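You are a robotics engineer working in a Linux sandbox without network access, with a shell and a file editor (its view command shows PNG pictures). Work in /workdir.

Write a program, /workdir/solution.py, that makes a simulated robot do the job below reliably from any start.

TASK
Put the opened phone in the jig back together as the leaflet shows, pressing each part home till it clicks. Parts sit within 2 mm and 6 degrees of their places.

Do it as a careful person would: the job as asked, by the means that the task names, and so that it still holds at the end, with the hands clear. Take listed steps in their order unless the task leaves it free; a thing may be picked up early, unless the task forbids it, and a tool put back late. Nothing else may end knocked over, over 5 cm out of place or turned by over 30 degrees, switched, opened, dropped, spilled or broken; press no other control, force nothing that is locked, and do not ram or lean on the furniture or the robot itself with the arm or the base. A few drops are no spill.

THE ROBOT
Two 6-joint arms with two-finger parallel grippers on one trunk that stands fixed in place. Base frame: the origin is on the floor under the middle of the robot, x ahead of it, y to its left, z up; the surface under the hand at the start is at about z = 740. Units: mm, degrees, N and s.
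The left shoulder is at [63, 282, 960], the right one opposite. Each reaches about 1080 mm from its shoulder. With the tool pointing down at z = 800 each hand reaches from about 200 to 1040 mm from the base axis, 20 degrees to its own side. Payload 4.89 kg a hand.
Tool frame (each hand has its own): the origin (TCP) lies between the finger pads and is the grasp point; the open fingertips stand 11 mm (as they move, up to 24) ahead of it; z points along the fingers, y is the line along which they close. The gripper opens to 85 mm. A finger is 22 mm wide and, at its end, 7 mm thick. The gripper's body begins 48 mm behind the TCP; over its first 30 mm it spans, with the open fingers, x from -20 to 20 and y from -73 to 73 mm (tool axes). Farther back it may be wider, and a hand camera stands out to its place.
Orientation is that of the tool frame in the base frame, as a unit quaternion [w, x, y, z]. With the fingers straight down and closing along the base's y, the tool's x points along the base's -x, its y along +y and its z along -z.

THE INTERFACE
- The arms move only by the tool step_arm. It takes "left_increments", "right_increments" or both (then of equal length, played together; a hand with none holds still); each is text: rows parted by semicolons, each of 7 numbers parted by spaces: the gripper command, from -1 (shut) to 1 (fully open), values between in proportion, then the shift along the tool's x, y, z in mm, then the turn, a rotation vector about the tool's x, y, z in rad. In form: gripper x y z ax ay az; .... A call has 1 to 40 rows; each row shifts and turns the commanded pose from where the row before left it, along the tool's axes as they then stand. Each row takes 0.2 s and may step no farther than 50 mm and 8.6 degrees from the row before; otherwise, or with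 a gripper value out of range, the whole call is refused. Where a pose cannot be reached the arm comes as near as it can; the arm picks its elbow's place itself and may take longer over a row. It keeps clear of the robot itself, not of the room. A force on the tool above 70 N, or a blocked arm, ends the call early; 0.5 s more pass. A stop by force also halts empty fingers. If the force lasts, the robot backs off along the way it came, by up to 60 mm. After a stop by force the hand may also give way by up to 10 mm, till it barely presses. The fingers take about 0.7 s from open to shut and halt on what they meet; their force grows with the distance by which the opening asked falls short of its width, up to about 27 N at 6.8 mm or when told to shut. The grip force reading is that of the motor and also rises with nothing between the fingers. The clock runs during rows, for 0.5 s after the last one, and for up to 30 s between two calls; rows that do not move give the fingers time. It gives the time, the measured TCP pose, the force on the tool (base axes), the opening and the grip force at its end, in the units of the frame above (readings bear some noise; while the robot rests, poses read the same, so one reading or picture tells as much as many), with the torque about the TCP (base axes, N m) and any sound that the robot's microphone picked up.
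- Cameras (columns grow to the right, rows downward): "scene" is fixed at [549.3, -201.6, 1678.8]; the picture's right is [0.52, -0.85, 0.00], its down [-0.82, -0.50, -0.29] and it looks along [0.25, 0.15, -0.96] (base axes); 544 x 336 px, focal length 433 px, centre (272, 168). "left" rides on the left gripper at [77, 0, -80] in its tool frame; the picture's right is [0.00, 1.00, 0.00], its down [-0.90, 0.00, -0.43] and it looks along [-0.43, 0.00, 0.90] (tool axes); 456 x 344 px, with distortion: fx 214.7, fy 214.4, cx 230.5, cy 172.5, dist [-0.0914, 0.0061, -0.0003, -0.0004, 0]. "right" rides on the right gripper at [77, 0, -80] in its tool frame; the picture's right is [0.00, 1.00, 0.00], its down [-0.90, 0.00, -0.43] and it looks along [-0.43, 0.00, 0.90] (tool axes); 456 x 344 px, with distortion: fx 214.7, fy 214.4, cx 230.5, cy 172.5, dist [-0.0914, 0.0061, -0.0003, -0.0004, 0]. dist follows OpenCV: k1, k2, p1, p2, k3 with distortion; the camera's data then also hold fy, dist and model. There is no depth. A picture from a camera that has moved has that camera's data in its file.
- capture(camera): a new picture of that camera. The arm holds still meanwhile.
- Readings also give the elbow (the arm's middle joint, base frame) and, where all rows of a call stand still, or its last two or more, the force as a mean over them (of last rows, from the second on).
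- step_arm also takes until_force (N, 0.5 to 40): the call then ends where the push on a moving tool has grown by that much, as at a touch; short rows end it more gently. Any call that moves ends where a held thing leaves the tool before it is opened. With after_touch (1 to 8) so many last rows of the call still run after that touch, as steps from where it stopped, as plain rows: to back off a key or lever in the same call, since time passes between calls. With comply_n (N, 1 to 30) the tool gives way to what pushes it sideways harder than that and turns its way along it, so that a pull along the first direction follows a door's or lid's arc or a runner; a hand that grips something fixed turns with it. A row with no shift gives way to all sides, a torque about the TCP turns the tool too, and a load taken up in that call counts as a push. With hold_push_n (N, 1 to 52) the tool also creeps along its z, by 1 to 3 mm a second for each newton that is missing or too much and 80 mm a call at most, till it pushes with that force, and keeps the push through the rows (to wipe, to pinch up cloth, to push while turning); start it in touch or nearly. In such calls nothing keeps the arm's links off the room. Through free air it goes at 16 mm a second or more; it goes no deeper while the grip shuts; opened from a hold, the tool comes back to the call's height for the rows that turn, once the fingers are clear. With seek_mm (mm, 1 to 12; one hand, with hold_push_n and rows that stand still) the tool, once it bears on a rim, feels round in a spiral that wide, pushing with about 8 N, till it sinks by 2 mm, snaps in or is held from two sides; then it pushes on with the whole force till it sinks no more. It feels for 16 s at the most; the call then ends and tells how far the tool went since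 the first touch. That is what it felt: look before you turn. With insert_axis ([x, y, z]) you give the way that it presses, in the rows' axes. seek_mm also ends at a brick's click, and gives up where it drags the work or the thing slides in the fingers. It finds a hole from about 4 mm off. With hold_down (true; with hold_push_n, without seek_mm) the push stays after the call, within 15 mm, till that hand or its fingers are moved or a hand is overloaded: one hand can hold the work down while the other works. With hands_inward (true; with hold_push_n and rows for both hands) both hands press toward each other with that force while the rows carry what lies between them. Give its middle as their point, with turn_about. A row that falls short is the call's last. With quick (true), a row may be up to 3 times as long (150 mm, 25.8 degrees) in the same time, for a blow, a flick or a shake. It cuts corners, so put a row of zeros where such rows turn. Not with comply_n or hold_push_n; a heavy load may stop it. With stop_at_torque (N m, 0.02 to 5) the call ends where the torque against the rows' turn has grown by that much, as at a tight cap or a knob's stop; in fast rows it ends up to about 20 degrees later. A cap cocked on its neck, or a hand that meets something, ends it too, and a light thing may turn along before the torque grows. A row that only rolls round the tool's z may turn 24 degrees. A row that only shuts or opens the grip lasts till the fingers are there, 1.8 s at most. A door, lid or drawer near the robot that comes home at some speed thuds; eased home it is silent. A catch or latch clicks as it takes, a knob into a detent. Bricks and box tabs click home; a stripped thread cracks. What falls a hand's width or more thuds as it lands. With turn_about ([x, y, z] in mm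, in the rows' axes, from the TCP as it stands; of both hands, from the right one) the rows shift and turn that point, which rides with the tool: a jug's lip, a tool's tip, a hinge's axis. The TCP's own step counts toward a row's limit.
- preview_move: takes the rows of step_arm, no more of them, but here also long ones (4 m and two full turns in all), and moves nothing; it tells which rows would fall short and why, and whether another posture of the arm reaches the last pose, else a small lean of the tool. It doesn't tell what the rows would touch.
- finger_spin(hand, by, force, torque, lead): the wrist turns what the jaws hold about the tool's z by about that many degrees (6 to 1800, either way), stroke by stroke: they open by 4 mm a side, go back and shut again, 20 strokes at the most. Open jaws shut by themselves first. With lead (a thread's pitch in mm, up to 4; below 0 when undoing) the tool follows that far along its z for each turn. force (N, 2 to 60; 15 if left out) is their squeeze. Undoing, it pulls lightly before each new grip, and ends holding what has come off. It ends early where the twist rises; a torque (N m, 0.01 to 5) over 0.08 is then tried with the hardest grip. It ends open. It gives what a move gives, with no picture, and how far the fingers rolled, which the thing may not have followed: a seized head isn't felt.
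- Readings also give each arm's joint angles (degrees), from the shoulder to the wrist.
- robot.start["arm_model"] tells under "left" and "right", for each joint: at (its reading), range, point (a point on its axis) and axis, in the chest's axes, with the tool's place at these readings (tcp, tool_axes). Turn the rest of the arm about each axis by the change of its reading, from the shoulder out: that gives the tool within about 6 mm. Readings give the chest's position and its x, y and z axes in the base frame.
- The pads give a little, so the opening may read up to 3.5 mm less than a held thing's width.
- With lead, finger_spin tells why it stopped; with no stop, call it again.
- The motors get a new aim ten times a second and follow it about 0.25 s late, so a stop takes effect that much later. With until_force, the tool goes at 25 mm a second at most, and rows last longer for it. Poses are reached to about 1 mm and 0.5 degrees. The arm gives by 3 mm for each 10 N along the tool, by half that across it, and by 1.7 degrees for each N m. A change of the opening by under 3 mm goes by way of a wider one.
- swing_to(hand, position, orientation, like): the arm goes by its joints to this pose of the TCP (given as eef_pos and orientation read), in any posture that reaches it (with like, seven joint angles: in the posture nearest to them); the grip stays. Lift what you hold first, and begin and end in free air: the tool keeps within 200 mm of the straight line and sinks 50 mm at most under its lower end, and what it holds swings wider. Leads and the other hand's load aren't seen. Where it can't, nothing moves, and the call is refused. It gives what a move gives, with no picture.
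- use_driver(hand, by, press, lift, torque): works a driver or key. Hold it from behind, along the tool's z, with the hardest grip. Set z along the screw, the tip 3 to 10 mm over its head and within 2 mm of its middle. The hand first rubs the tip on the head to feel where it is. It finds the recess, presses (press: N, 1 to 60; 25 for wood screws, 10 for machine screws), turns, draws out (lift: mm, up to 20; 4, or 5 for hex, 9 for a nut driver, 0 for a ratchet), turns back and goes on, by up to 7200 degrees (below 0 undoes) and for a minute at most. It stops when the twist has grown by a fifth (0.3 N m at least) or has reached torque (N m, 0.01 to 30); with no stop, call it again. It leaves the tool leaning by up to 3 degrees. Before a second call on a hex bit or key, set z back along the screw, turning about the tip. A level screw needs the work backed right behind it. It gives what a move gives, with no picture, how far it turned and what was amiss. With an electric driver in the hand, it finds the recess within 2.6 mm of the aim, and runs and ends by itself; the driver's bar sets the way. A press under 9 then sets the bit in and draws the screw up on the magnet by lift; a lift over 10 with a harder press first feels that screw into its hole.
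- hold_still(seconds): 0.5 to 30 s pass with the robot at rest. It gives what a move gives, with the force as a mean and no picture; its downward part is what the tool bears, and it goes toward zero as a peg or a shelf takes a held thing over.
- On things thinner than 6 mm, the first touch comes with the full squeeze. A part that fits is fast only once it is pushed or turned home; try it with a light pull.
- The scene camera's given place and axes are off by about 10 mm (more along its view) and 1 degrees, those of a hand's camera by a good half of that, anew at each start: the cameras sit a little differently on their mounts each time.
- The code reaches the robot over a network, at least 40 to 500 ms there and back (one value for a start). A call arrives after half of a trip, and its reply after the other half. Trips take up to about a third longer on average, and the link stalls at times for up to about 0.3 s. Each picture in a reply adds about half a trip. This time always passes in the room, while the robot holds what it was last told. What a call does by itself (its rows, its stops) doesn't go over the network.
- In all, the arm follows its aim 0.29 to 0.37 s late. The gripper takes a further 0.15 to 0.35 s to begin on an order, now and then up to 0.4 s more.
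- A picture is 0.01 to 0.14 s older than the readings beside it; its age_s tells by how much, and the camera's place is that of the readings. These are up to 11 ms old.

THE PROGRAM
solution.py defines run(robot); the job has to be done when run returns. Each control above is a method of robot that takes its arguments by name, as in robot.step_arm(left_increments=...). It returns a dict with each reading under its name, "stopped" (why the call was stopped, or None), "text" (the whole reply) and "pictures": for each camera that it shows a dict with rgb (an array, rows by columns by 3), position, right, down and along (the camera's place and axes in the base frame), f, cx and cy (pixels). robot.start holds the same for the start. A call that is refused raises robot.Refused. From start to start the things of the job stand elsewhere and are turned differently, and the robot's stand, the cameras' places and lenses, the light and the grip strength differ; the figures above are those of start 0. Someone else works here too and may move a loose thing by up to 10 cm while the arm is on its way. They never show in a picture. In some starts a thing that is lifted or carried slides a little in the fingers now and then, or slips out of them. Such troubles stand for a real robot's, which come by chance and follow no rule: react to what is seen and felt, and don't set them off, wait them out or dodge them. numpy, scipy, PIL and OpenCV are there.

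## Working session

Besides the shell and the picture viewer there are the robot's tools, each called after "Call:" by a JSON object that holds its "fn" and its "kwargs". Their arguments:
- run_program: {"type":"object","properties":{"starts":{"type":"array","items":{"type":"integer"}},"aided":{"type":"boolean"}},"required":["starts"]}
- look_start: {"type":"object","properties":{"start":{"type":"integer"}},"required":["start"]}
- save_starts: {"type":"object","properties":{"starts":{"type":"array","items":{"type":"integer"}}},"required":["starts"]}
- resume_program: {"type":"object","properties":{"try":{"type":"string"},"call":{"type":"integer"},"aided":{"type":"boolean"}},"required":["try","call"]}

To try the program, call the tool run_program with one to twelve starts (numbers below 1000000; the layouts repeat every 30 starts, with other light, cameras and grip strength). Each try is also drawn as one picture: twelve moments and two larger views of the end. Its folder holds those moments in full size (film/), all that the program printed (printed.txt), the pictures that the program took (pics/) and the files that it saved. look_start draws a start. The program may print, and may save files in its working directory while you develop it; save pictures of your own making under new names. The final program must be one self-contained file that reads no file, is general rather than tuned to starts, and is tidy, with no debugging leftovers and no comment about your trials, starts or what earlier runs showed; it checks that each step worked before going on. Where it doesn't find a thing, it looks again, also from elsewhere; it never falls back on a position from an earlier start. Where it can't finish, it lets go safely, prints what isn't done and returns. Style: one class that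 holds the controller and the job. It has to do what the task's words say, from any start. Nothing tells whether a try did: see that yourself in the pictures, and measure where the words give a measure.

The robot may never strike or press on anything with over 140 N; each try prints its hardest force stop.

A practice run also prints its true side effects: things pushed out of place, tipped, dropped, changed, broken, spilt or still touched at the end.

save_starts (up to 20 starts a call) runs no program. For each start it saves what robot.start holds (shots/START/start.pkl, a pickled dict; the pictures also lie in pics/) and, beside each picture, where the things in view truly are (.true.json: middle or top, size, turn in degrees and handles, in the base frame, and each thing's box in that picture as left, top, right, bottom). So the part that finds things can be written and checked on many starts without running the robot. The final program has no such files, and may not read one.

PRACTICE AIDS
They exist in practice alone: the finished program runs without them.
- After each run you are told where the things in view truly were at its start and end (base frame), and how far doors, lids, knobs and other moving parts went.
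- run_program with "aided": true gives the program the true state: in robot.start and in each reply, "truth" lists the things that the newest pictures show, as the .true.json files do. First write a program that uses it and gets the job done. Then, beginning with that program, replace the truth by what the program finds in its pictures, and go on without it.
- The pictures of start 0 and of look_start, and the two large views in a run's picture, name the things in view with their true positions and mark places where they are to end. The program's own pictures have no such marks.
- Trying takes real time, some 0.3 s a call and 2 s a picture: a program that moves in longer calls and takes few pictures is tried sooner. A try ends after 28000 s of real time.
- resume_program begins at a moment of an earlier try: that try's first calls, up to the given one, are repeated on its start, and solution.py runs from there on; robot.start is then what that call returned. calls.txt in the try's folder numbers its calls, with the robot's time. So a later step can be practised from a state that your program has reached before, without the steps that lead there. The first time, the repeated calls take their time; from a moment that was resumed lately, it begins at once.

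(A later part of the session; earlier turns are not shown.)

```bash
cd /workdir; cat dev/vis.py dev/ba.py dev/models.py dev/chk.py dev/parts0.py dev/crop.py
```

```text
import sys; sys.path.insert(0,'/workdir/dev')
from lib import *
import cv2,glob
from scipy.optimize import least_squares
class V:
    def __init__(s,path=None,pic=None):
        if path:
            d=pickle.load(open(path,'rb')); pic=list(d['pictures'].values())[0]; s.truth=d.get('truth')
        s.pic=pic; s.rgb=pic['rgb']; s.c=np.array(pic['position'],float)
        R=np.c_[pic['right'],pic['down'],pic['along']]; u,_,vt=np.linalg.svd(R); s.R=u@vt
        s.k=np.array([pic['f'],pic['fy'],pic['cx'],pic['cy'],*pic['dist'][:4]])
    def pose(s,cal=None):
        if cal is None: return s.c,s.R
        return s.c+s.R@cal[:3], s.R@Rot.from_rotvec(cal[3:6]).as_matrix()
    def proj(s,P,cal=None):
        c,R=s.pose(cal); k=s.k.copy()
        if cal is not None and len(cal)>6: k[:len(cal)-6]+=cal[6:]
        q=(P-c)@R; x=q[...,0]/q[...,2]; y=q[...,1]/q[...,2]; r=x*x+y*y
        f=1+k[4]*r+k[5]*r*r
        xd=x*f+2*k[6]*x*y+k[7]*(r+2*x*x); yd=y*f+k[6]*(r+2*y*y)+2*k[7]*x*y
        return np.stack([k[0]*xd+k[2],k[1]*yd+k[3]],-1)
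    def ortho(s,org,yaw,z,ext,res,cal=None):
        xs=np.arange(ext[0],ext[1]+1e-6,1/res); ys=np.arange(ext[3],ext[2]-1e-6,-1/res)
        X,Y=np.meshgrid(xs,ys); P=np.stack([X,Y,X*0],-1)@Rz(yaw).T+[org[0],org[1],z]
        uv=s.proj(P,cal).astype(np.float32)
        im=cv2.remap(s.rgb,uv[...,0],uv[...,1],cv2.INTER_CUBIC)
        return im,uv
def fuse(Vs,cal,org,yaw,zs,ext,res,win=1.2,maskf=None):
    """plane sweep: returns colour and height"""
    best=None; cols=[];costs=[]
    for z in zs:
        ims=[];oks=[]
        for v in Vs:
            im,uv=v.ortho(org,yaw,z,ext,res,cal)
            ok=(uv[...,0]>2)&(uv[...,0]<453)&(uv[...,1]>2)&(uv[...,1]<341)&~((uv[...,1]>208)&(abs(uv[...,0]-225)>62))&(uv[...,1]<325)
            ims.append(im.astype(np.float32)); oks.append(ok)
        ims=np.array(ims); oks=np.array(oks)
        g=np.log(ims+12); hp=np.array([a-cv2.GaussianBlur(a,(0,0),res*1.5) for a in g])
        w=oks[...,None].astype(np.float32); n=w.sum(0)+1e-3
        m=(hp*w).sum(0)/n
        var=(np.minimum((hp-m)**2,0.03)*w).sum(0)/n
        sig=m**2
        cost=cv2.GaussianBlur(var.sum(-1),(0,0),res*win*0.5)/(cv2.GaussianBlur((var+sig).sum(-1),(0,0),res*win*0.5)+1e-4)
        costs.append(cost); cols.append(np.exp((g*w).sum(0)/n)-12)
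    costs=np.array(costs); cols=np.array(cols); k=costs.argmin(0)
    col=np.take_along_axis(cols,k[None,...,None],0)[0]
    return col,np.array(zs)[k],costs.min(0),cols
def grid(im,ext,res,step=10,gamma=1.0):
    im=(np.clip(im/255.,0,1)**gamma*255).astype(np.uint8)[:,:,::-1].copy()
    im=cv2.copyMakeBorder(im,0,18,30,0,cv2.BORDER_CONSTANT,value=(255,255,255))
    for x in range(int(np.ceil(ext[0])),int(ext[1])+1):
        u=int(round((x-ext[0])*res))+30
        cv2.line(im,(u,im.shape[0]-18),(u,im.shape[0]-(10 if x%5==0 else 15)),(0,0,0),1)
        if x%step==0:
            cv2.putText(im,str(x),(u+2,im.shape[0]-2),0,0.4,(0,0,200),1)
            for y in range(int(np.ceil(ext[2]/step))*step,int(ext[3])+1,step): cv2.drawMarker(im,(u,int(round((ext[3]-y)*res))),(0,255,255),0,5)
    for y in range(int(np.ceil(ext[2])),int(ext[3])+1):
        u=int(round((ext[3]-y)*res))
        cv2.line(im,(30,u),(22 if y%5==0 else 27,u),(0,0,0),1)
        if y%step==0: cv2.putText(im,str(y),(0,u-2),0,0.4,(0,0,200),1)
    return im
def hcol(z,cost,lo,hi):
    c=cv2.applyColorMap(np.uint8(np.clip((z-lo)/(hi-lo),0,1)*255),cv2.COLORMAP_JET)[:,:,::-1].astype(np.float32)
    return c*np.clip((0.75-cost)/0.3,0,1)[...,None]
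import sys; sys.path.insert(0,'/workdir/dev')
from vis import *
np.set_printoptions(suppress=True,precision=3,linewidth=150)
r='/workdir/runs/005_start0/'
Vs=[V(r+'hv%02d.pkl'%k) for k in range(21)]
St=[pickle.load(open(r+'hv%02d_st.pkl'%k,'rb')) for k in range(21)]
Ps=[(np.array(s['right_eef_pos']),q2R(s['right_orientation'])) for s in St]
# relation of camera data to readings
def f(x):
    o=[]
    for v,(p,R) in zip(Vs,Ps):
        o+=list(v.c-(p+R@x[:3]+x[3:6]))
        o+=list(100*Rot.from_matrix(v.R.T@Rot.from_rotvec(x[9:12]).as_matrix()@R@CAM_R@Rot.from_rotvec(x[6:9]).as_matrix()).as_rotvec())
    return np.array(o)
s=least_squares(f,np.r_[CAM_T,np.zeros(9)]); print(s.x[:6],np.degrees(s.x[6:]),s.fun.reshape(-1,6).std(0))
org=np.array([742,-50,0.])
def W(q): return np.asarray(q)@Rz(-45).T+org
def gray(im):
    g=np.log(im.astype(np.float32)+8); return g
ref=13
im,_=Vs[ref].ortho(org,-45,752,[-85,85,-48,48],2)
pts=np.array([[(x-341)/2-85,48-(y-579)/2,752] for x,y in [(443,653),(484,653),(443,689),(484,689),(530,666),(530,720),(580,666),(580,720)]],float)
pts=np.r_[pts,np.array([[(x-341)/2-85,48-(y-579)/2,750] for x,y in [(358,600),(668,598),(358,751),(668,750)]])]
cal=np.zeros(6); P=W(pts); res=4
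def patch(v,p,h,cal): return v.ortho(p,-45,p[2],[-h,h,-h,h],res,cal)
for it in range(5):
    obs=[]
    for j,p in enumerate(P):
        h=4.5 if j<8 else 5.5
        if it<2: t=patch(Vs[ref],p,h,cal)[0].astype(np.float32)
        else: t=np.median([patch(v,p,h,cal)[0] for v in Vs],0).astype(np.float32)
        for i,v in enumerate(Vs):
            m=9 if it==0 else 2
            if it==0 and j not in(0,1,2,3,8,9,10,11): continue
            im,uv=patch(v,p,h+m,cal)
            c=cv2.matchTemplate(im.astype(np.float32),t,cv2.TM_CCOEFF_NORMED)
            y,x=np.unravel_index(c.argmax(),c.shape)
            if c[y,x]<0.85 or min(x,y)==0 or max(x,y)==c.shape[0]-1: continue
            dx=(c[y,x-1]-c[y,x+1])/(2*(c[y,x-1]+c[y,x+1]-2*c[y,x])); dy=(c[y-1,x]-c[y+1,x])/(2*(c[y-1,x]+c[y+1,x]-2*c[y,x]))
            q=p+Rz(-45)@[(x+dx)/res-m,m-(y+dy)/res,0]
            u=v.proj(q,cal)
            if 6<u[0]<450 and 6<u[1]<338: obs.append((i,j,u))
    def solve(n,Vs,x0):
        def g(x): return np.r_[np.concatenate([Vs[i].proj(x[n:].reshape(-1,3)[j],x[:n])-u for i,j,u in obs]),1e-3*(x[n:]-P.ravel())]
        s=least_squares(g,x0,loss='soft_l1',f_scale=0.2,x_scale='jac')
        return s.x[:n],s.x[n:].reshape(-1,3),np.median(abs(s.fun[:2*len(obs)]))*1.48
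    cal,P,e=solve(6,Vs,np.r_[cal,P.ravel()]); print(it,len(obs),cal[:3],np.degrees(cal[3:]),e)
print((P-org)@Rz(-45))
c2,P2,e=solve(12,Vs,np.r_[cal,np.zeros(6),P.ravel()]); print(c2[:3],np.degrees(c2[3:6]),c2[6:],e); print((P2-org)@Rz(-45))
import copy
V2=copy.deepcopy(Vs)
for v,(p,R) in zip(V2,Ps): v.c=p+R@CAM_T; v.R=R@CAM_R
c3,P3,e=solve(6,V2,np.r_[cal,P.ravel()]); print('readings',c3[:3],np.degrees(c3[3:6]),e); print((P3-org)@Rz(-45))
pickle.dump((cal,P,c2,P2),open('/workdir/tmp/cal0.pkl','wb'))
import numpy as np, cv2
from scipy.optimize import least_squares
from scipy.spatial.transform import Rotation


def box(x0, x1, y0, y1, radii=(0, 0, 0, 0)):
    """Counter-clockwise outline of a rectangle; radii run from the (x1, y1) corner on."""
    points = []
    corners = ((x1, y1, 1, 1), (x0, y1, -1, 1), (x0, y0, -1, -1), (x1, y0, 1, -1))
    for quarter, ((x, y, sx, sy), r) in enumerate(zip(corners, radii)):
        for a in np.radians(np.linspace(0, 90, 7 if r else 1) + 90 * quarter):
            points.append((x + r * (np.cos(a) - sx), y + r * (np.sin(a) - sy)))
    return np.array(points)


def disc(x, y, r):
    a = np.linspace(0, 2 * np.pi, 24, endpoint=False)
    return np.c_[x + r * np.cos(a), y + r * np.sin(a)]

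BLUE=(80,125,160); GREEN=(110,145,120)
SILVER=(150,155,152); DARK=(40,42,42); GOLD=(175,150,85); ORANGE=(165,90,45)
# (outline, z, colour, wall)   wall: height of the side wall under this patch
M={}
M['small camera']=[(box(-4,4,-4,4),0,(35,33,35),3.5),(disc(0,0,1.7),0.4,(62,60,80),0)]
M['earpiece']=[(box(-3,3,-7,7),0,SILVER,3),(box(-1.5,1.5,-5,5),0,DARK,0)]
M['coin motor']=[(disc(0,0,5),0,(135,112,55),3),(disc(0,0,2.5),0,(32,30,28),0)]
M['large camera']=[(box(-5.5,5.5,-5.5,5.5),-0.4,SILVER,3.6),(disc(0,0,4.1),0,DARK,0),(disc(0,0,2.3),0,(55,58,95),0)]
M['small shield can']=[(box(-6.5,6.5,-5.5,5.5),0,SILVER,2.4)]+[(disc(x,y,0.6),0,DARK,0) for x in(-3.25,3.25) for y in(-2.75,2.75)]
M['large shield can']=[(box(-11,11,-9,9),0,SILVER,2.4)]+[(disc(x,y,0.6),0,DARK,0) for x in(-5.5,5.5) for y in(-4.5,4.5)]
M['sim card']=[(np.array([(11,7.5),(-11,7.5),(-11,-7.5),(7.5,-7.5),(11,-4)]),0,(160,58,52),1),(box(-9,9,2.2,5.4),0,(205,205,200),0)]
M['green port board']=[(box(-7,7,-19,19),0,(58,95,52),1.2),(disc(0,-10,3.5),0,(150,125,58),0),(box(2,7,5.5,12.5),2.2,(160,168,165),2.2)]
M['blue main board']=[(np.array([(47.5,28),(-47.5,28),(-47.5,-28),(-3.3,-28),(-3.3,17.6),(47.5,17.6)]),0,(45,75,105),1.2),
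  (box(-26.8,-7.8,8.4,23.4),1,(185,190,190),1),(box(-25.3,-9.3,9.9,21.9),0.6,(48,50,50),0),
  (box(-44.5,-34.5,-22.2,-14.2),1,(185,190,190),1),(box(-43,-36,-20.7,-15.7),0.6,(48,50,50),0),
  (box(-29.5,-4.3,-24.5,-6.3),0.6,(150,158,162),0.6),(box(-28.4,-5.4,-23.4,-7.4),0.3,(48,50,50),0),
  (box(-42.4,-36.4,-2,2),0,(195,175,105),0),(box(38.6,44.6,19.8,25.8),1,DARK,1)]+[(box(x-1.4,x+1.4,y-0.8,y+0.8),0.2,GOLD,0) for x in(-22.2,-17.7,-13.2) for y in(-17.4,-13.4)]
M['grey camera cover']=[(box(-15,15,-30.7,30.7,(0,6,6,0)),0,(98,102,105),2),(box(0.3,13.3,-6.5,6.5),0,BLUE,-1)]+[(box(-11,9,y-0.8,y+0.8),0,GOLD,0) for y in(-23.2,-18.2,22.8)]
M['black loudspeaker']=[(box(-9,9,-30.7,30.7,(6,0,0,6)),0,(43,45,45),2),(box(-5.5,5.5,-22,-5),0,(160,168,165),0),(box(-4.9,-2.2,12,18),0,(175,120,55),0)]
M['orange-tipped battery']=[(box(-26,26,-22,22),0,(165,172,162),5),(box(-26,-19,-22,22),0,ORANGE,5)]
M['teal back cover']=[(box(-70,70,-34,34,(9,)*4),0,(50,112,118),4),(disc(-45,0,6.8),0.4,(170,175,178),0),(disc(-45,0,5.2),0.4,(45,47,47),0)]+[(box(x-0.5,x+0.5,-20,-7),0,(25,62,66),0) for x in(52.6,54.9,57.1,59.4)]
M['open handset']=[(box(-70,70,-34,34,(9,)*4),5,(38,38,40),5),(box(-52.7,46.5,-29,29),0,(150,150,162),None),(box(-38.2,-17.8,-7,11),0,(115,92,52),0),(box(2.7,6.7,-23,4.5),0,(80,82,78),0),(box(28.3,32.3,-23,4.5),0,(80,82,78),0)]+\
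  [(box(*b),2,ORANGE,4) for b in [(-57,-38,35,41.5),(38,57,35,41.5),(-57,-38,-41.5,-35),(38,57,-41.5,-35),(-77,-71,-19.5,19.5),(71,77,-19.5,19.5)]]

def edges(patches,ground=BLUE,spacing=1.0):
    rows=[]
    for k,(line,z,colour,wall) in enumerate(patches):
        if wall is None: continue
        for e,(a,b) in enumerate(zip(line,np.roll(line,-1,0))):
            length=np.linalg.norm(b-a); t=(b-a)/length; n=np.array([t[1],-t[0]])
            count=max(1,int((length-1)/max(spacing,length/24)))
            for s in length/2+(np.arange(count)-(count-1)/2)*(length-1.0*(count>1))/count:
                p=a+t*s
                def paint(q):
                    for j in range(len(patches)-1,-1,-1):
                        if cv2.pointPolygonTest(patches[j][0].astype(np.float32),(float(q[0]),float(q[1])),False)>0: return j
                    return -1
                i,o=paint(p-0.2*n),paint(p+0.2*n)
                if i!=k or o>k: continue
                c=np.log(np.add(colour,12.))-np.log(np.add(patches[o][2] if o>=0 else ground,12.))
                rows.append([*p,z,*n,0,*c,wall,k,e,o])
    return np.array(rows)
import sys; sys.path.insert(0,'/workdir/dev')
from parts0 import *
from models import *
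np.set_printoptions(suppress=True,precision=2,linewidth=190)
def measure(v,E,p,R,reach):
    P=E[:,:3]@R.T+p; N=E[:,3:6]@R.T; c,Rc=v.pose(cal)
    ray=c-P; side=(ray*N).sum(1)/(ray@R[:,2])
    ts=np.linspace(-reach,reach,int(reach*10)*2+1)
    Tn=np.cross(N,R[:,2])
    im=v.rgb.astype(np.float32)
    prof=0
    for o in(-.3,0,.3):
        uv=v.proj((P+o*Tn)[:,None]+ts[:,None]*N[:,None],cal).astype(np.float32)
        prof=prof+cv2.remap(im,uv[...,0],uv[...,1],cv2.INTER_CUBIC)/3
    C=E[:,6:9]/np.linalg.norm(E[:,6:9],axis=1)[:,None]
    s=((prof/(prof.mean(1,keepdims=True)+12))*C[:,None]).sum(-1)
    from scipy.ndimage import gaussian_filter1d
    g=-gaussian_filter1d(s,2.5,axis=1,order=1,mode='nearest')
    k=g.argmax(1); ok=(k>0)&(k<len(ts)-1); k=np.clip(k,1,len(ts)-2); i=np.arange(len(k))
    a,b,d=g[i,k-1],g[i,k],g[i,k+1]; off=ts[k]+0.1*(a-d)/(2*(a+d-2*b)-1e-9)
    u=uv[:,len(ts)//2]
    ok&=(b>0.01)&(side*E[:,9]<0.25)&(u[:,0]>4)&(u[:,0]<452)&(u[:,1]>4)&(u[:,1]<208)
    return off,ok,side,N,P
ZT={'small camera':756.6,'earpiece':756,'coin motor':756,'large camera':757,'small shield can':753.8,'large shield can':753.8,'sim card':754,'green port board':754.2,'blue main board':754.2,'grey camera cover':754,'black loudspeaker':754.7,'orange-tipped battery':758.2,'teal back cover':760.6,'open handset':752.9}
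POSE={}
for n in M:
    t=T[n]; x=np.array([*t['centre'][:2],ZT[n],t['yaw']]); E=edges(M[n]); Vs,ds=near(x[:3],30 if 'hands' in n else 10,55)
    for reach in(2,1.2,1,1):
        A=[];b=[];idx=[];sd=[]
        for v in Vs:
            off,ok,side,N,P=measure(v,E,x[:3],Rz(x[3]),reach)
            r=P-x[:3]; A.append(np.c_[N[:,:2],-side,np.radians(r[:,0]*N[:,1]-r[:,1]*N[:,0])][ok]); b.append(off[ok]); idx.append(np.where(ok)[0]); sd.append(side[ok])
        A=np.vstack(A);b=np.concatenate(b);idx=np.concatenate(idx);sd=np.concatenate(sd)
        s=least_squares(lambda d:np.r_[A@d-b,d*[0,0,3,0.3]],np.zeros(4),loss='soft_l1',f_scale=0.15); x=x+s.x
    res=b-A@s.x; POSE[n]=x
    print('==',n,x,len(Vs),'sd %.2f'%(1.48*np.median(abs(res))))
    if len(sys.argv)>1 and not any(a in n for a in sys.argv[1:]): continue
    for k,pt in enumerate(M[n]):
        m=E[idx,10]==k
        if m.sum()<5: continue
        o=[]
        for nm,d in(('+x',(1,0)),('-x',(-1,0)),('+y',(0,1)),('-y',(0,-1))):
            mm=m&(E[idx,3:5]@d>0.8); o.append('%s %5.2f'%(nm,np.median(res[mm])) if mm.sum()>2 else nm+'   -- ')
        dz=-np.polyfit(sd[m],res[m],1)[0]
        # colour
        lo,hi=pt[0].min(0),pt[0].max(0); G=np.stack(np.meshgrid(np.linspace(lo[0],hi[0],21),np.linspace(lo[1],hi[1],21)),-1).reshape(-1,2)
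        ins=lambda j,q:cv2.pointPolygonTest(M[n][j][0].astype(np.float32),(float(q[0]),float(q[1])),True)
        G=np.array([q for q in G if ins(k,q)>0.3 and all(ins(j,q)<-0.3 for j in range(k+1,len(M[n])))])
        col=[]
        if len(G):
          for v in Vs[:5]:
            uv=v.proj(np.c_[G,np.full(len(G),pt[1])]@Rz(x[3]).T+x[:3],cal).astype(np.float32)
            col.append(np.median(cv2.remap(v.rgb,uv[None,:,0],uv[None,:,1],cv2.INTER_LINEAR)[0],0))
        print('  ',k,' '.join(o),'dz %.2f'%dz,np.median(col,0) if col else '')
pickle.dump(POSE,open('/workdir/tmp/pose0.pkl','wb'))
import sys; sys.path.insert(0,'/workdir/dev')
from vis import *
cal=pickle.load(open('/workdir/tmp/cal0.pkl','rb'))[0]
fs=[f for r in ['004','005','006'] for f in sorted(glob.glob(f'/workdir/runs/{r}_start0/*.pkl')) if '_st.' not in f and 'open' not in f.split('/')[-1]]
ALL=[V(f) for f in fs]
for v in ALL: v.c=v.c+[0.688,0.554,0.049]
T={}
for v in ALL:
    for t in v.truth: T[t['name']]=t
def near(P,n=14,maxang=50):
    o=[]
    for v in ALL:
        u=v.proj(np.array(P,float),cal); d=v.c-P
        if (v.R[:,2]@-d)>0 and 20<u[0]<436 and 15<u[1]<205 and d[2]/np.linalg.norm(d)>np.cos(np.radians(maxang)): o.append((np.linalg.norm(d),v))
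    o.sort(key=lambda a:a[0]); return [v for _,v in o[:n]],[int(a) for a,_ in o[:n]]
import sys; sys.path.insert(0,'/workdir/dev')
from show import *
x0,x1,y0,y1,sc,cols=[int(a) for a in sys.argv[1].split(',')]
ims=[]
for p in sys.argv[2:]:
    im=cv2.resize(load(p)[y0:y1,x0:x1],None,fx=sc,fy=sc,interpolation=cv2.INTER_CUBIC)
    im=(255*(im/255.)**0.7).astype(np.uint8); cv2.putText(im,p.split('/')[-1][:-4],(2,12),0,0.45,(0,255,255),1); ims.append(im)
while len(ims)%cols: ims.append(ims[0]*0)
cv2.imwrite('/workdir/tmp/a.png',np.vstack([np.hstack(ims[i:i+cols]) for i in range(0,len(ims),cols)]))
```

View /workdir/start0/pics/000_scene.png

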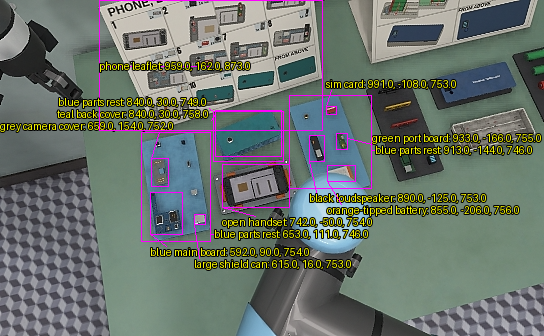

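```bash
cd /workdir; cat runs/010_start0/printed.txt | cut -c1-220; ls runs/010_start0; ls pics tmp | head -80
```

```text
move left [ 400.  500. 1050.] err [ 0.4 -1.3  0.6] [-0.11 -0.23  0.  ] t 2.7 pics []
===== earpiece stretch 727.5111516755196
  fine 4 last [ 0.18  0.24 -0.27] rot [ 0.11 -0.05 -0.08]
grip       t17 tipH [-128.33   85.85   -0.03] F [-0.12, -0.04, -0.1] op 13.9 8.4 
  held [ 6.84  0.   21.21]
lift       t19 tipH [-128.61   86.27   12.37] F [-0.2, -0.7, 0.5] op 13.9 8.7 
  truth [-135.03   86.3    15.  ] -47.0 3 [766.0, 770.0] {}
  fine 2 last [-0.34  0.31 -0.1 ] rot [-0.09 -0.21 -0.1 ]
  part [-60.15  -0.3   11.12] over       t28 tipH [-53.32  -0.32   8.07] F [-0.2, 0.2, -0.6] op 13.9 8.2 
  part [-60.2   -0.9    5.22] touch      t33 tipH [-53.37  -0.89   2.17] F [0.3, -0.4, 0.9] op 13.9 5.5 STOP
  fine 14 last [0.41 0.04 0.42] rot [ 0. -0. -0.]
  part [-59.97  -0.42   5.71] over       t52 tipH [-53.14  -0.44   2.67] F [0.1, -0.2, -0.2] op 13.9 5.8 
open       t57 tipH [-53.16  -0.4    2.81] F [-0.24, -0.21, -0.12] op 16.2 0.1 
  truth [-60.78   0.74   3.  ] -41.0 0 [754.0, 757.0] {}
touch      t70 tipH [-54.67   0.04   3.02] F [0.4, -0.2, -0.1] op 0.0 16.8 STOP heard: snap
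push 4     t72 tipH [-54.64  -0.04   2.92] F [-0.17, 0.16, 3.73] op 0.0 16.8 
push 8     t73 tipH [-54.62   0.05   2.72] F [-1.3, -1.1, 7.18] op 0.0 16.7 
push 15    t75 tipH [-54.57   0.03   2.52] F [-2.26, -1.25, 13.02] op 0.0 17.2 
push 25    t77 tipH [-54.31   0.07   2.42] F [-4.51, -2.58, 23.32] op 0.0 17.1 
  truth [-60.08   0.03   2.  ] -41.0 0 [753.0, 756.0] {}
===== small camera stretch 781.6711473754784
  fine 10 last [-0.37  0.47  0.33] rot [ 0.26  0.01 -0.19]
grip       t105 tipH [-129.92  139.7    -0.13] F [0.01, 0.15, 0.0] op 7.7 4.2 
  held [ 6.97  0.   20.61]
lift       t107 tipH [-131.03  140.33   12.07] F [-0.4, 0.1, 0.0] op 7.7 4.4 
  truth [-138.56  140.74   16.  ] -47.0 2 [767.0, 771.0] {}
  fine 1 last [-0.98 -0.26  0.4 ] rot [ 0.32 -0.14  0.16]
  part [-59.01  17.22  11.12] over       t115 tipH [-52.05  17.22   7.47] F [0.1, -0.1, 0.1] op 7.7 4.7 
  part [-59.03  17.17   5.83] touch      t118 tipH [-52.08  17.16   2.17] F [0.5, -0.6, 0.9] op 7.7 4.5 STOP
  fine 14 last [0.35 0.34 0.32] rot [-0.  0.  0.]
  part [-60.22  17.79   6.28] over       t138 tipH [-53.24  17.75   2.68] F [-0.3, 0.4, -0.4] op 7.7 4.2 
open       t143 tipH [-53.17  17.68   2.86] F [0.05, -0.13, 0.23] op 9.5 0.0 
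  truth [-60.78  17.71   3.  ] -34.0 1 [754.0, 759.0] {}
touch      t155 tipH [-53.94  16.4    4.12] F [0.0, 0.4, 1.0] op 0.0 17.2 STOP heard: snap
push 4     t157 tipH [-53.87  16.61   3.92] F [-0.55, -0.34, 3.97] op 0.0 17.4 
push 8     t159 tipH [-53.87  16.61   3.72] F [-1.72, -0.82, 7.25] op 0.0 17.3 
push 15    t161 tipH [-54.1   16.86   3.32] F [-3.55, -2.04, 13.46] op 0.0 16.8 
push 25    t163 tipH [-53.96  16.86   3.02] F [-6.22, -3.93, 23.34] op 0.0 16.8 
  truth [-60.08  18.41   2.  ] -34.0 0 [753.0, 757.0] {}
===== green port board stretch 801.7343923084414
  fine 5 last [-0.12  0.38 -0.17] rot [-0.05  0.11 -0.23]
grip       t186 tipH [218.05  51.9   -2.13] F [-0.16, 0.02, -0.25] op 14.1 4.0 
  held [-0.62  0.   21.  ]
lift       t188 tipH [217.91  52.05   9.57] F [1.0, 0.2, -1.0] op 14.1 3.8 
  truth [217.82  53.06  14.  ] -43.0 11 [764.0, 770.0] {}
  fine 1 last [-0.35  0.14  0.4 ] rot [-0.25  0.02 -0.25]
  part [57.34 -8.15  8.7 ] over       t196 tipH [57.36 -8.76  5.47] F [0.1, -0.5, 0.1] op 14.1 4.2 
  part [57.06 -8.15  8.2 ] touch      t199 tipH [57.08 -8.76  4.97] F [-1.1, 1.4, 0.5] op 14.1 3.2 STOP
  fine 1 last [-0.13  0.05  0.1 ] rot [0.28 0.24 0.26]
  part [57.14 -8.07  9.  ] over       t200 tipH [57.14 -8.67  5.77] F [0.5, -0.4, 0.7] op 13.8 3.8 
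open       t204 tipH [57.14 -8.67  5.82] F [0.07, -0.01, 0.09] op 16.7 0.1 
  truth [58.01 -7.75  3.  ] -44.0 0 [754.0, 758.0] {}
touch      t216 tipH [ 57.11 -11.46   3.42] F [0.1, 0.0, 0.7] op 0.0 19.0 STOP heard: snap
push 4     t218 tipH [ 57.2  -11.21   3.22] F [-0.85, -0.52, 3.82] op 0.0 19.5 
push 8     t220 tipH [ 57.08 -10.84   3.02] F [-1.76, -0.49, 7.0] op 0.0 19.3 
push 15    t222 tipH [57.24 -9.98  2.82] F [-2.45, 1.55, 13.32] op 0.0 19.1 
push 25    t224 tipH [57.35 -8.83  2.32] F [-2.89, 1.52, 23.08] op 0.0 19.0 
  truth [58.01 -9.16  2.  ] -44.0 0 [753.0, 757.0] {}
===== coin motor stretch 801.3851994584971
  fine 2 last [ 0.36  0.31 -0.27] rot [ 0.12 -0.18 -0.12]
grip       t241 tipH [154.82 137.22   1.17] F [-0.28, -0.21, 0.08] op 10.2 3.6 
  held [ 3.7  0.  21.6]
lift       t243 tipH [154.82 137.22  13.27] F [0.3, -0.9, -0.7] op 10.2 4.4 
  truth [154.88 132.96  14.  ] -43.0 0 [765.0, 768.0] {}
  fine 1 last [ 0.74 -0.01 -0.37] rot [-0.17 -0.3   0.12]
  part [56.26 21.02 11.4 ] over       t251 tipH [56.27 25.17  9.54] F [0.0, 1.1, -1.2] op 10.2 3.9 
  part [56.9  20.95  7.9 ] touch      t254 tipH [56.91 25.1   6.04] F [-0.8, -0.4, 0.0] op 10.2 4.0 STOP
  fine 14 last [-0.58 -0.45 -0.73] rot [0. 0. 0.]
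  part [56.18 20.59  8.4 ] over       t273 tipH [56.18 24.76  6.59] F [-0.3, 0.0, 0.4] op 10.2 3.4 
open       t278 tipH [56.25 24.83  6.59] F [-0.19, -0.06, 0.31] op 12.1 0.0 
  truth [58.01 20.53  3.  ] -45.0 0 [754.0, 757.0] {}
touch      t289 tipH [55.86 16.91  3.42] F [0.3, -1.0, 0.5] op 0.0 21.8 STOP heard: snap
push 4     t291 tipH [56.08 16.98  2.82] F [-1.11, -0.22, 3.27] op 0.0 17.0 
push 8     t293 tipH [56.19 17.18  2.72] F [-2.72, 0.45, 6.82] op 0.0 17.2 
push 15    t295 tipH [56.05 17.33  2.52] F [-5.29, -0.42, 13.84] op 0.0 16.8 
push 25    t297 tipH [56.07 17.37  2.52] F [-8.69, -1.1, 23.19] op 0.0 17.2 
  truth [57.3  21.24  2.  ] -45.0 0 [753.0, 756.0] {}
===== blue main board stretch 601.4192553633678
  fine 3 last [ 0.18  0.31 -0.31] rot [ 0.32 -0.14 -0.08]
grip       t317 tipH [-205.9  -33.4   -1.9] F [0.06, -0.04, -0.33] op 44.1 8.0 
  held [  0.15 -25.4   18.66]
lift       t319 tipH [-205.83  -33.61    9.  ] F [0.0, 0.1, -0.1] op 44.1 7.9 
  truth [-205.03   -7.75   13.  ] 43.0 0 [764.0, 767.0] {}
  fine 1 last [-0.21  0.41  0.6 ] rot [-0.02  0.01  0.11]
  part [-5.29 -0.36  8.51] over       t329 tipH [-30.7   -0.23   5.5 ] F [0.5, -0.3, 0.1] op 44.1 7.6 
  part [-5.82 -1.12  6.06] touch      t332 tipH [-31.24  -0.99   3.1 ] F [0.7, 0.3, 1.0] op 44.1 7.3 STOP
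  fine 14 last [-0.85 -1.5   0.36] rot [-0.  0.  0.]
  part [-6.42 -0.08  7.41] over       t351 tipH [-31.83   0.05   4.4 ] F [0.1, -0.1, 0.5] op 44.1 7.7 
open       t356 tipH [-31.76  -0.02   4.64] F [0.01, 0.15, 0.14] op 46.3 0.0 
  truth [-4.92  0.03  3.  ] -45.0 0 [754.0, 757.0] {}
touch      t367 tipH [-30.91   0.78   3.82] F [-0.3, 0.3, 1.1] op 0.0 17.2 STOP
push 4     t369 tipH [-31.06   0.64   2.62] F [-0.88, -0.48, 2.91] op 0.0 17.6  heard: snap
push 8     t371 tipH [-31.07   0.59   2.52] F [-1.86, -0.66, 7.31] op 0.0 17.4 
push 15    t373 tipH [-30.93   0.59   2.32] F [-3.45, -1.55, 13.34] op 0.0 16.6 
push 25    t375 tipH [-30.94   0.69   2.12] F [-6.4, -3.02, 22.83] op 0.0 17.3 
  truth [-4.92  0.03  1.  ] -45.0 0 [753.0, 756.0] {}
01_grip.pkl
02_lift.pkl
03_over.pkl
04_earpiece.pkl
05_earpiece.pkl
06_grip.pkl
07_lift.pkl
08_over.pkl
09_small_camera.pkl
10_small_camera.pkl
11_grip.pkl
12_lift.pkl
13_over.pkl
14_green_port_board.pkl
15_green_port_board.pkl
16_grip.pkl
17_lift.pkl
18_over.pkl
19_coin_motor.pkl
20_coin_motor.pkl
21_grip.pkl
22_lift.pkl
23_over.pkl
24_blue_main_board.pkl
25_blue_main_board.pkl
calls.txt
film
film.png
pics
printed.txt
solution.py
pics:

tmp:
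a.png
cal0.pkl
fuse0.pkl
leaflet.png
pose0.pkl
scenes0.png
scenes1.png
scenes2.png
```

```bash
cd /workdir; cat dev/show.py; python3 dev/crop.py 150,300,110,260,3,4 runs/010_start0/0[1-9]*.pkl runs/010_start0/10*.pkl; cp tmp/a.png tmp/b.png;  python3 dev/crop.py 0,456,0,344,2,2 runs/010_start0/2[2-5]*.pkl
```

```text
import sys,pickle,cv2,numpy as np
def load(p):
    if p.endswith('.png'): return cv2.imread(p)
    d=pickle.load(open(p,'rb')); return list(d['pictures'].values())[0]['rgb'][:,:,::-1].copy()
if __name__=='__main__':
    sc=float(sys.argv[1]); cols=int(sys.argv[2]); ims=[cv2.resize(load(p),None,fx=sc,fy=sc,interpolation=cv2.INTER_CUBIC) for p in sys.argv[3:]]
    while len(ims)%cols: ims.append(ims[0]*0)
    cv2.imwrite('/workdir/tmp/a.png',np.vstack([np.hstack(ims[i:i+cols]) for i in range(0,len(ims),cols)]))
```

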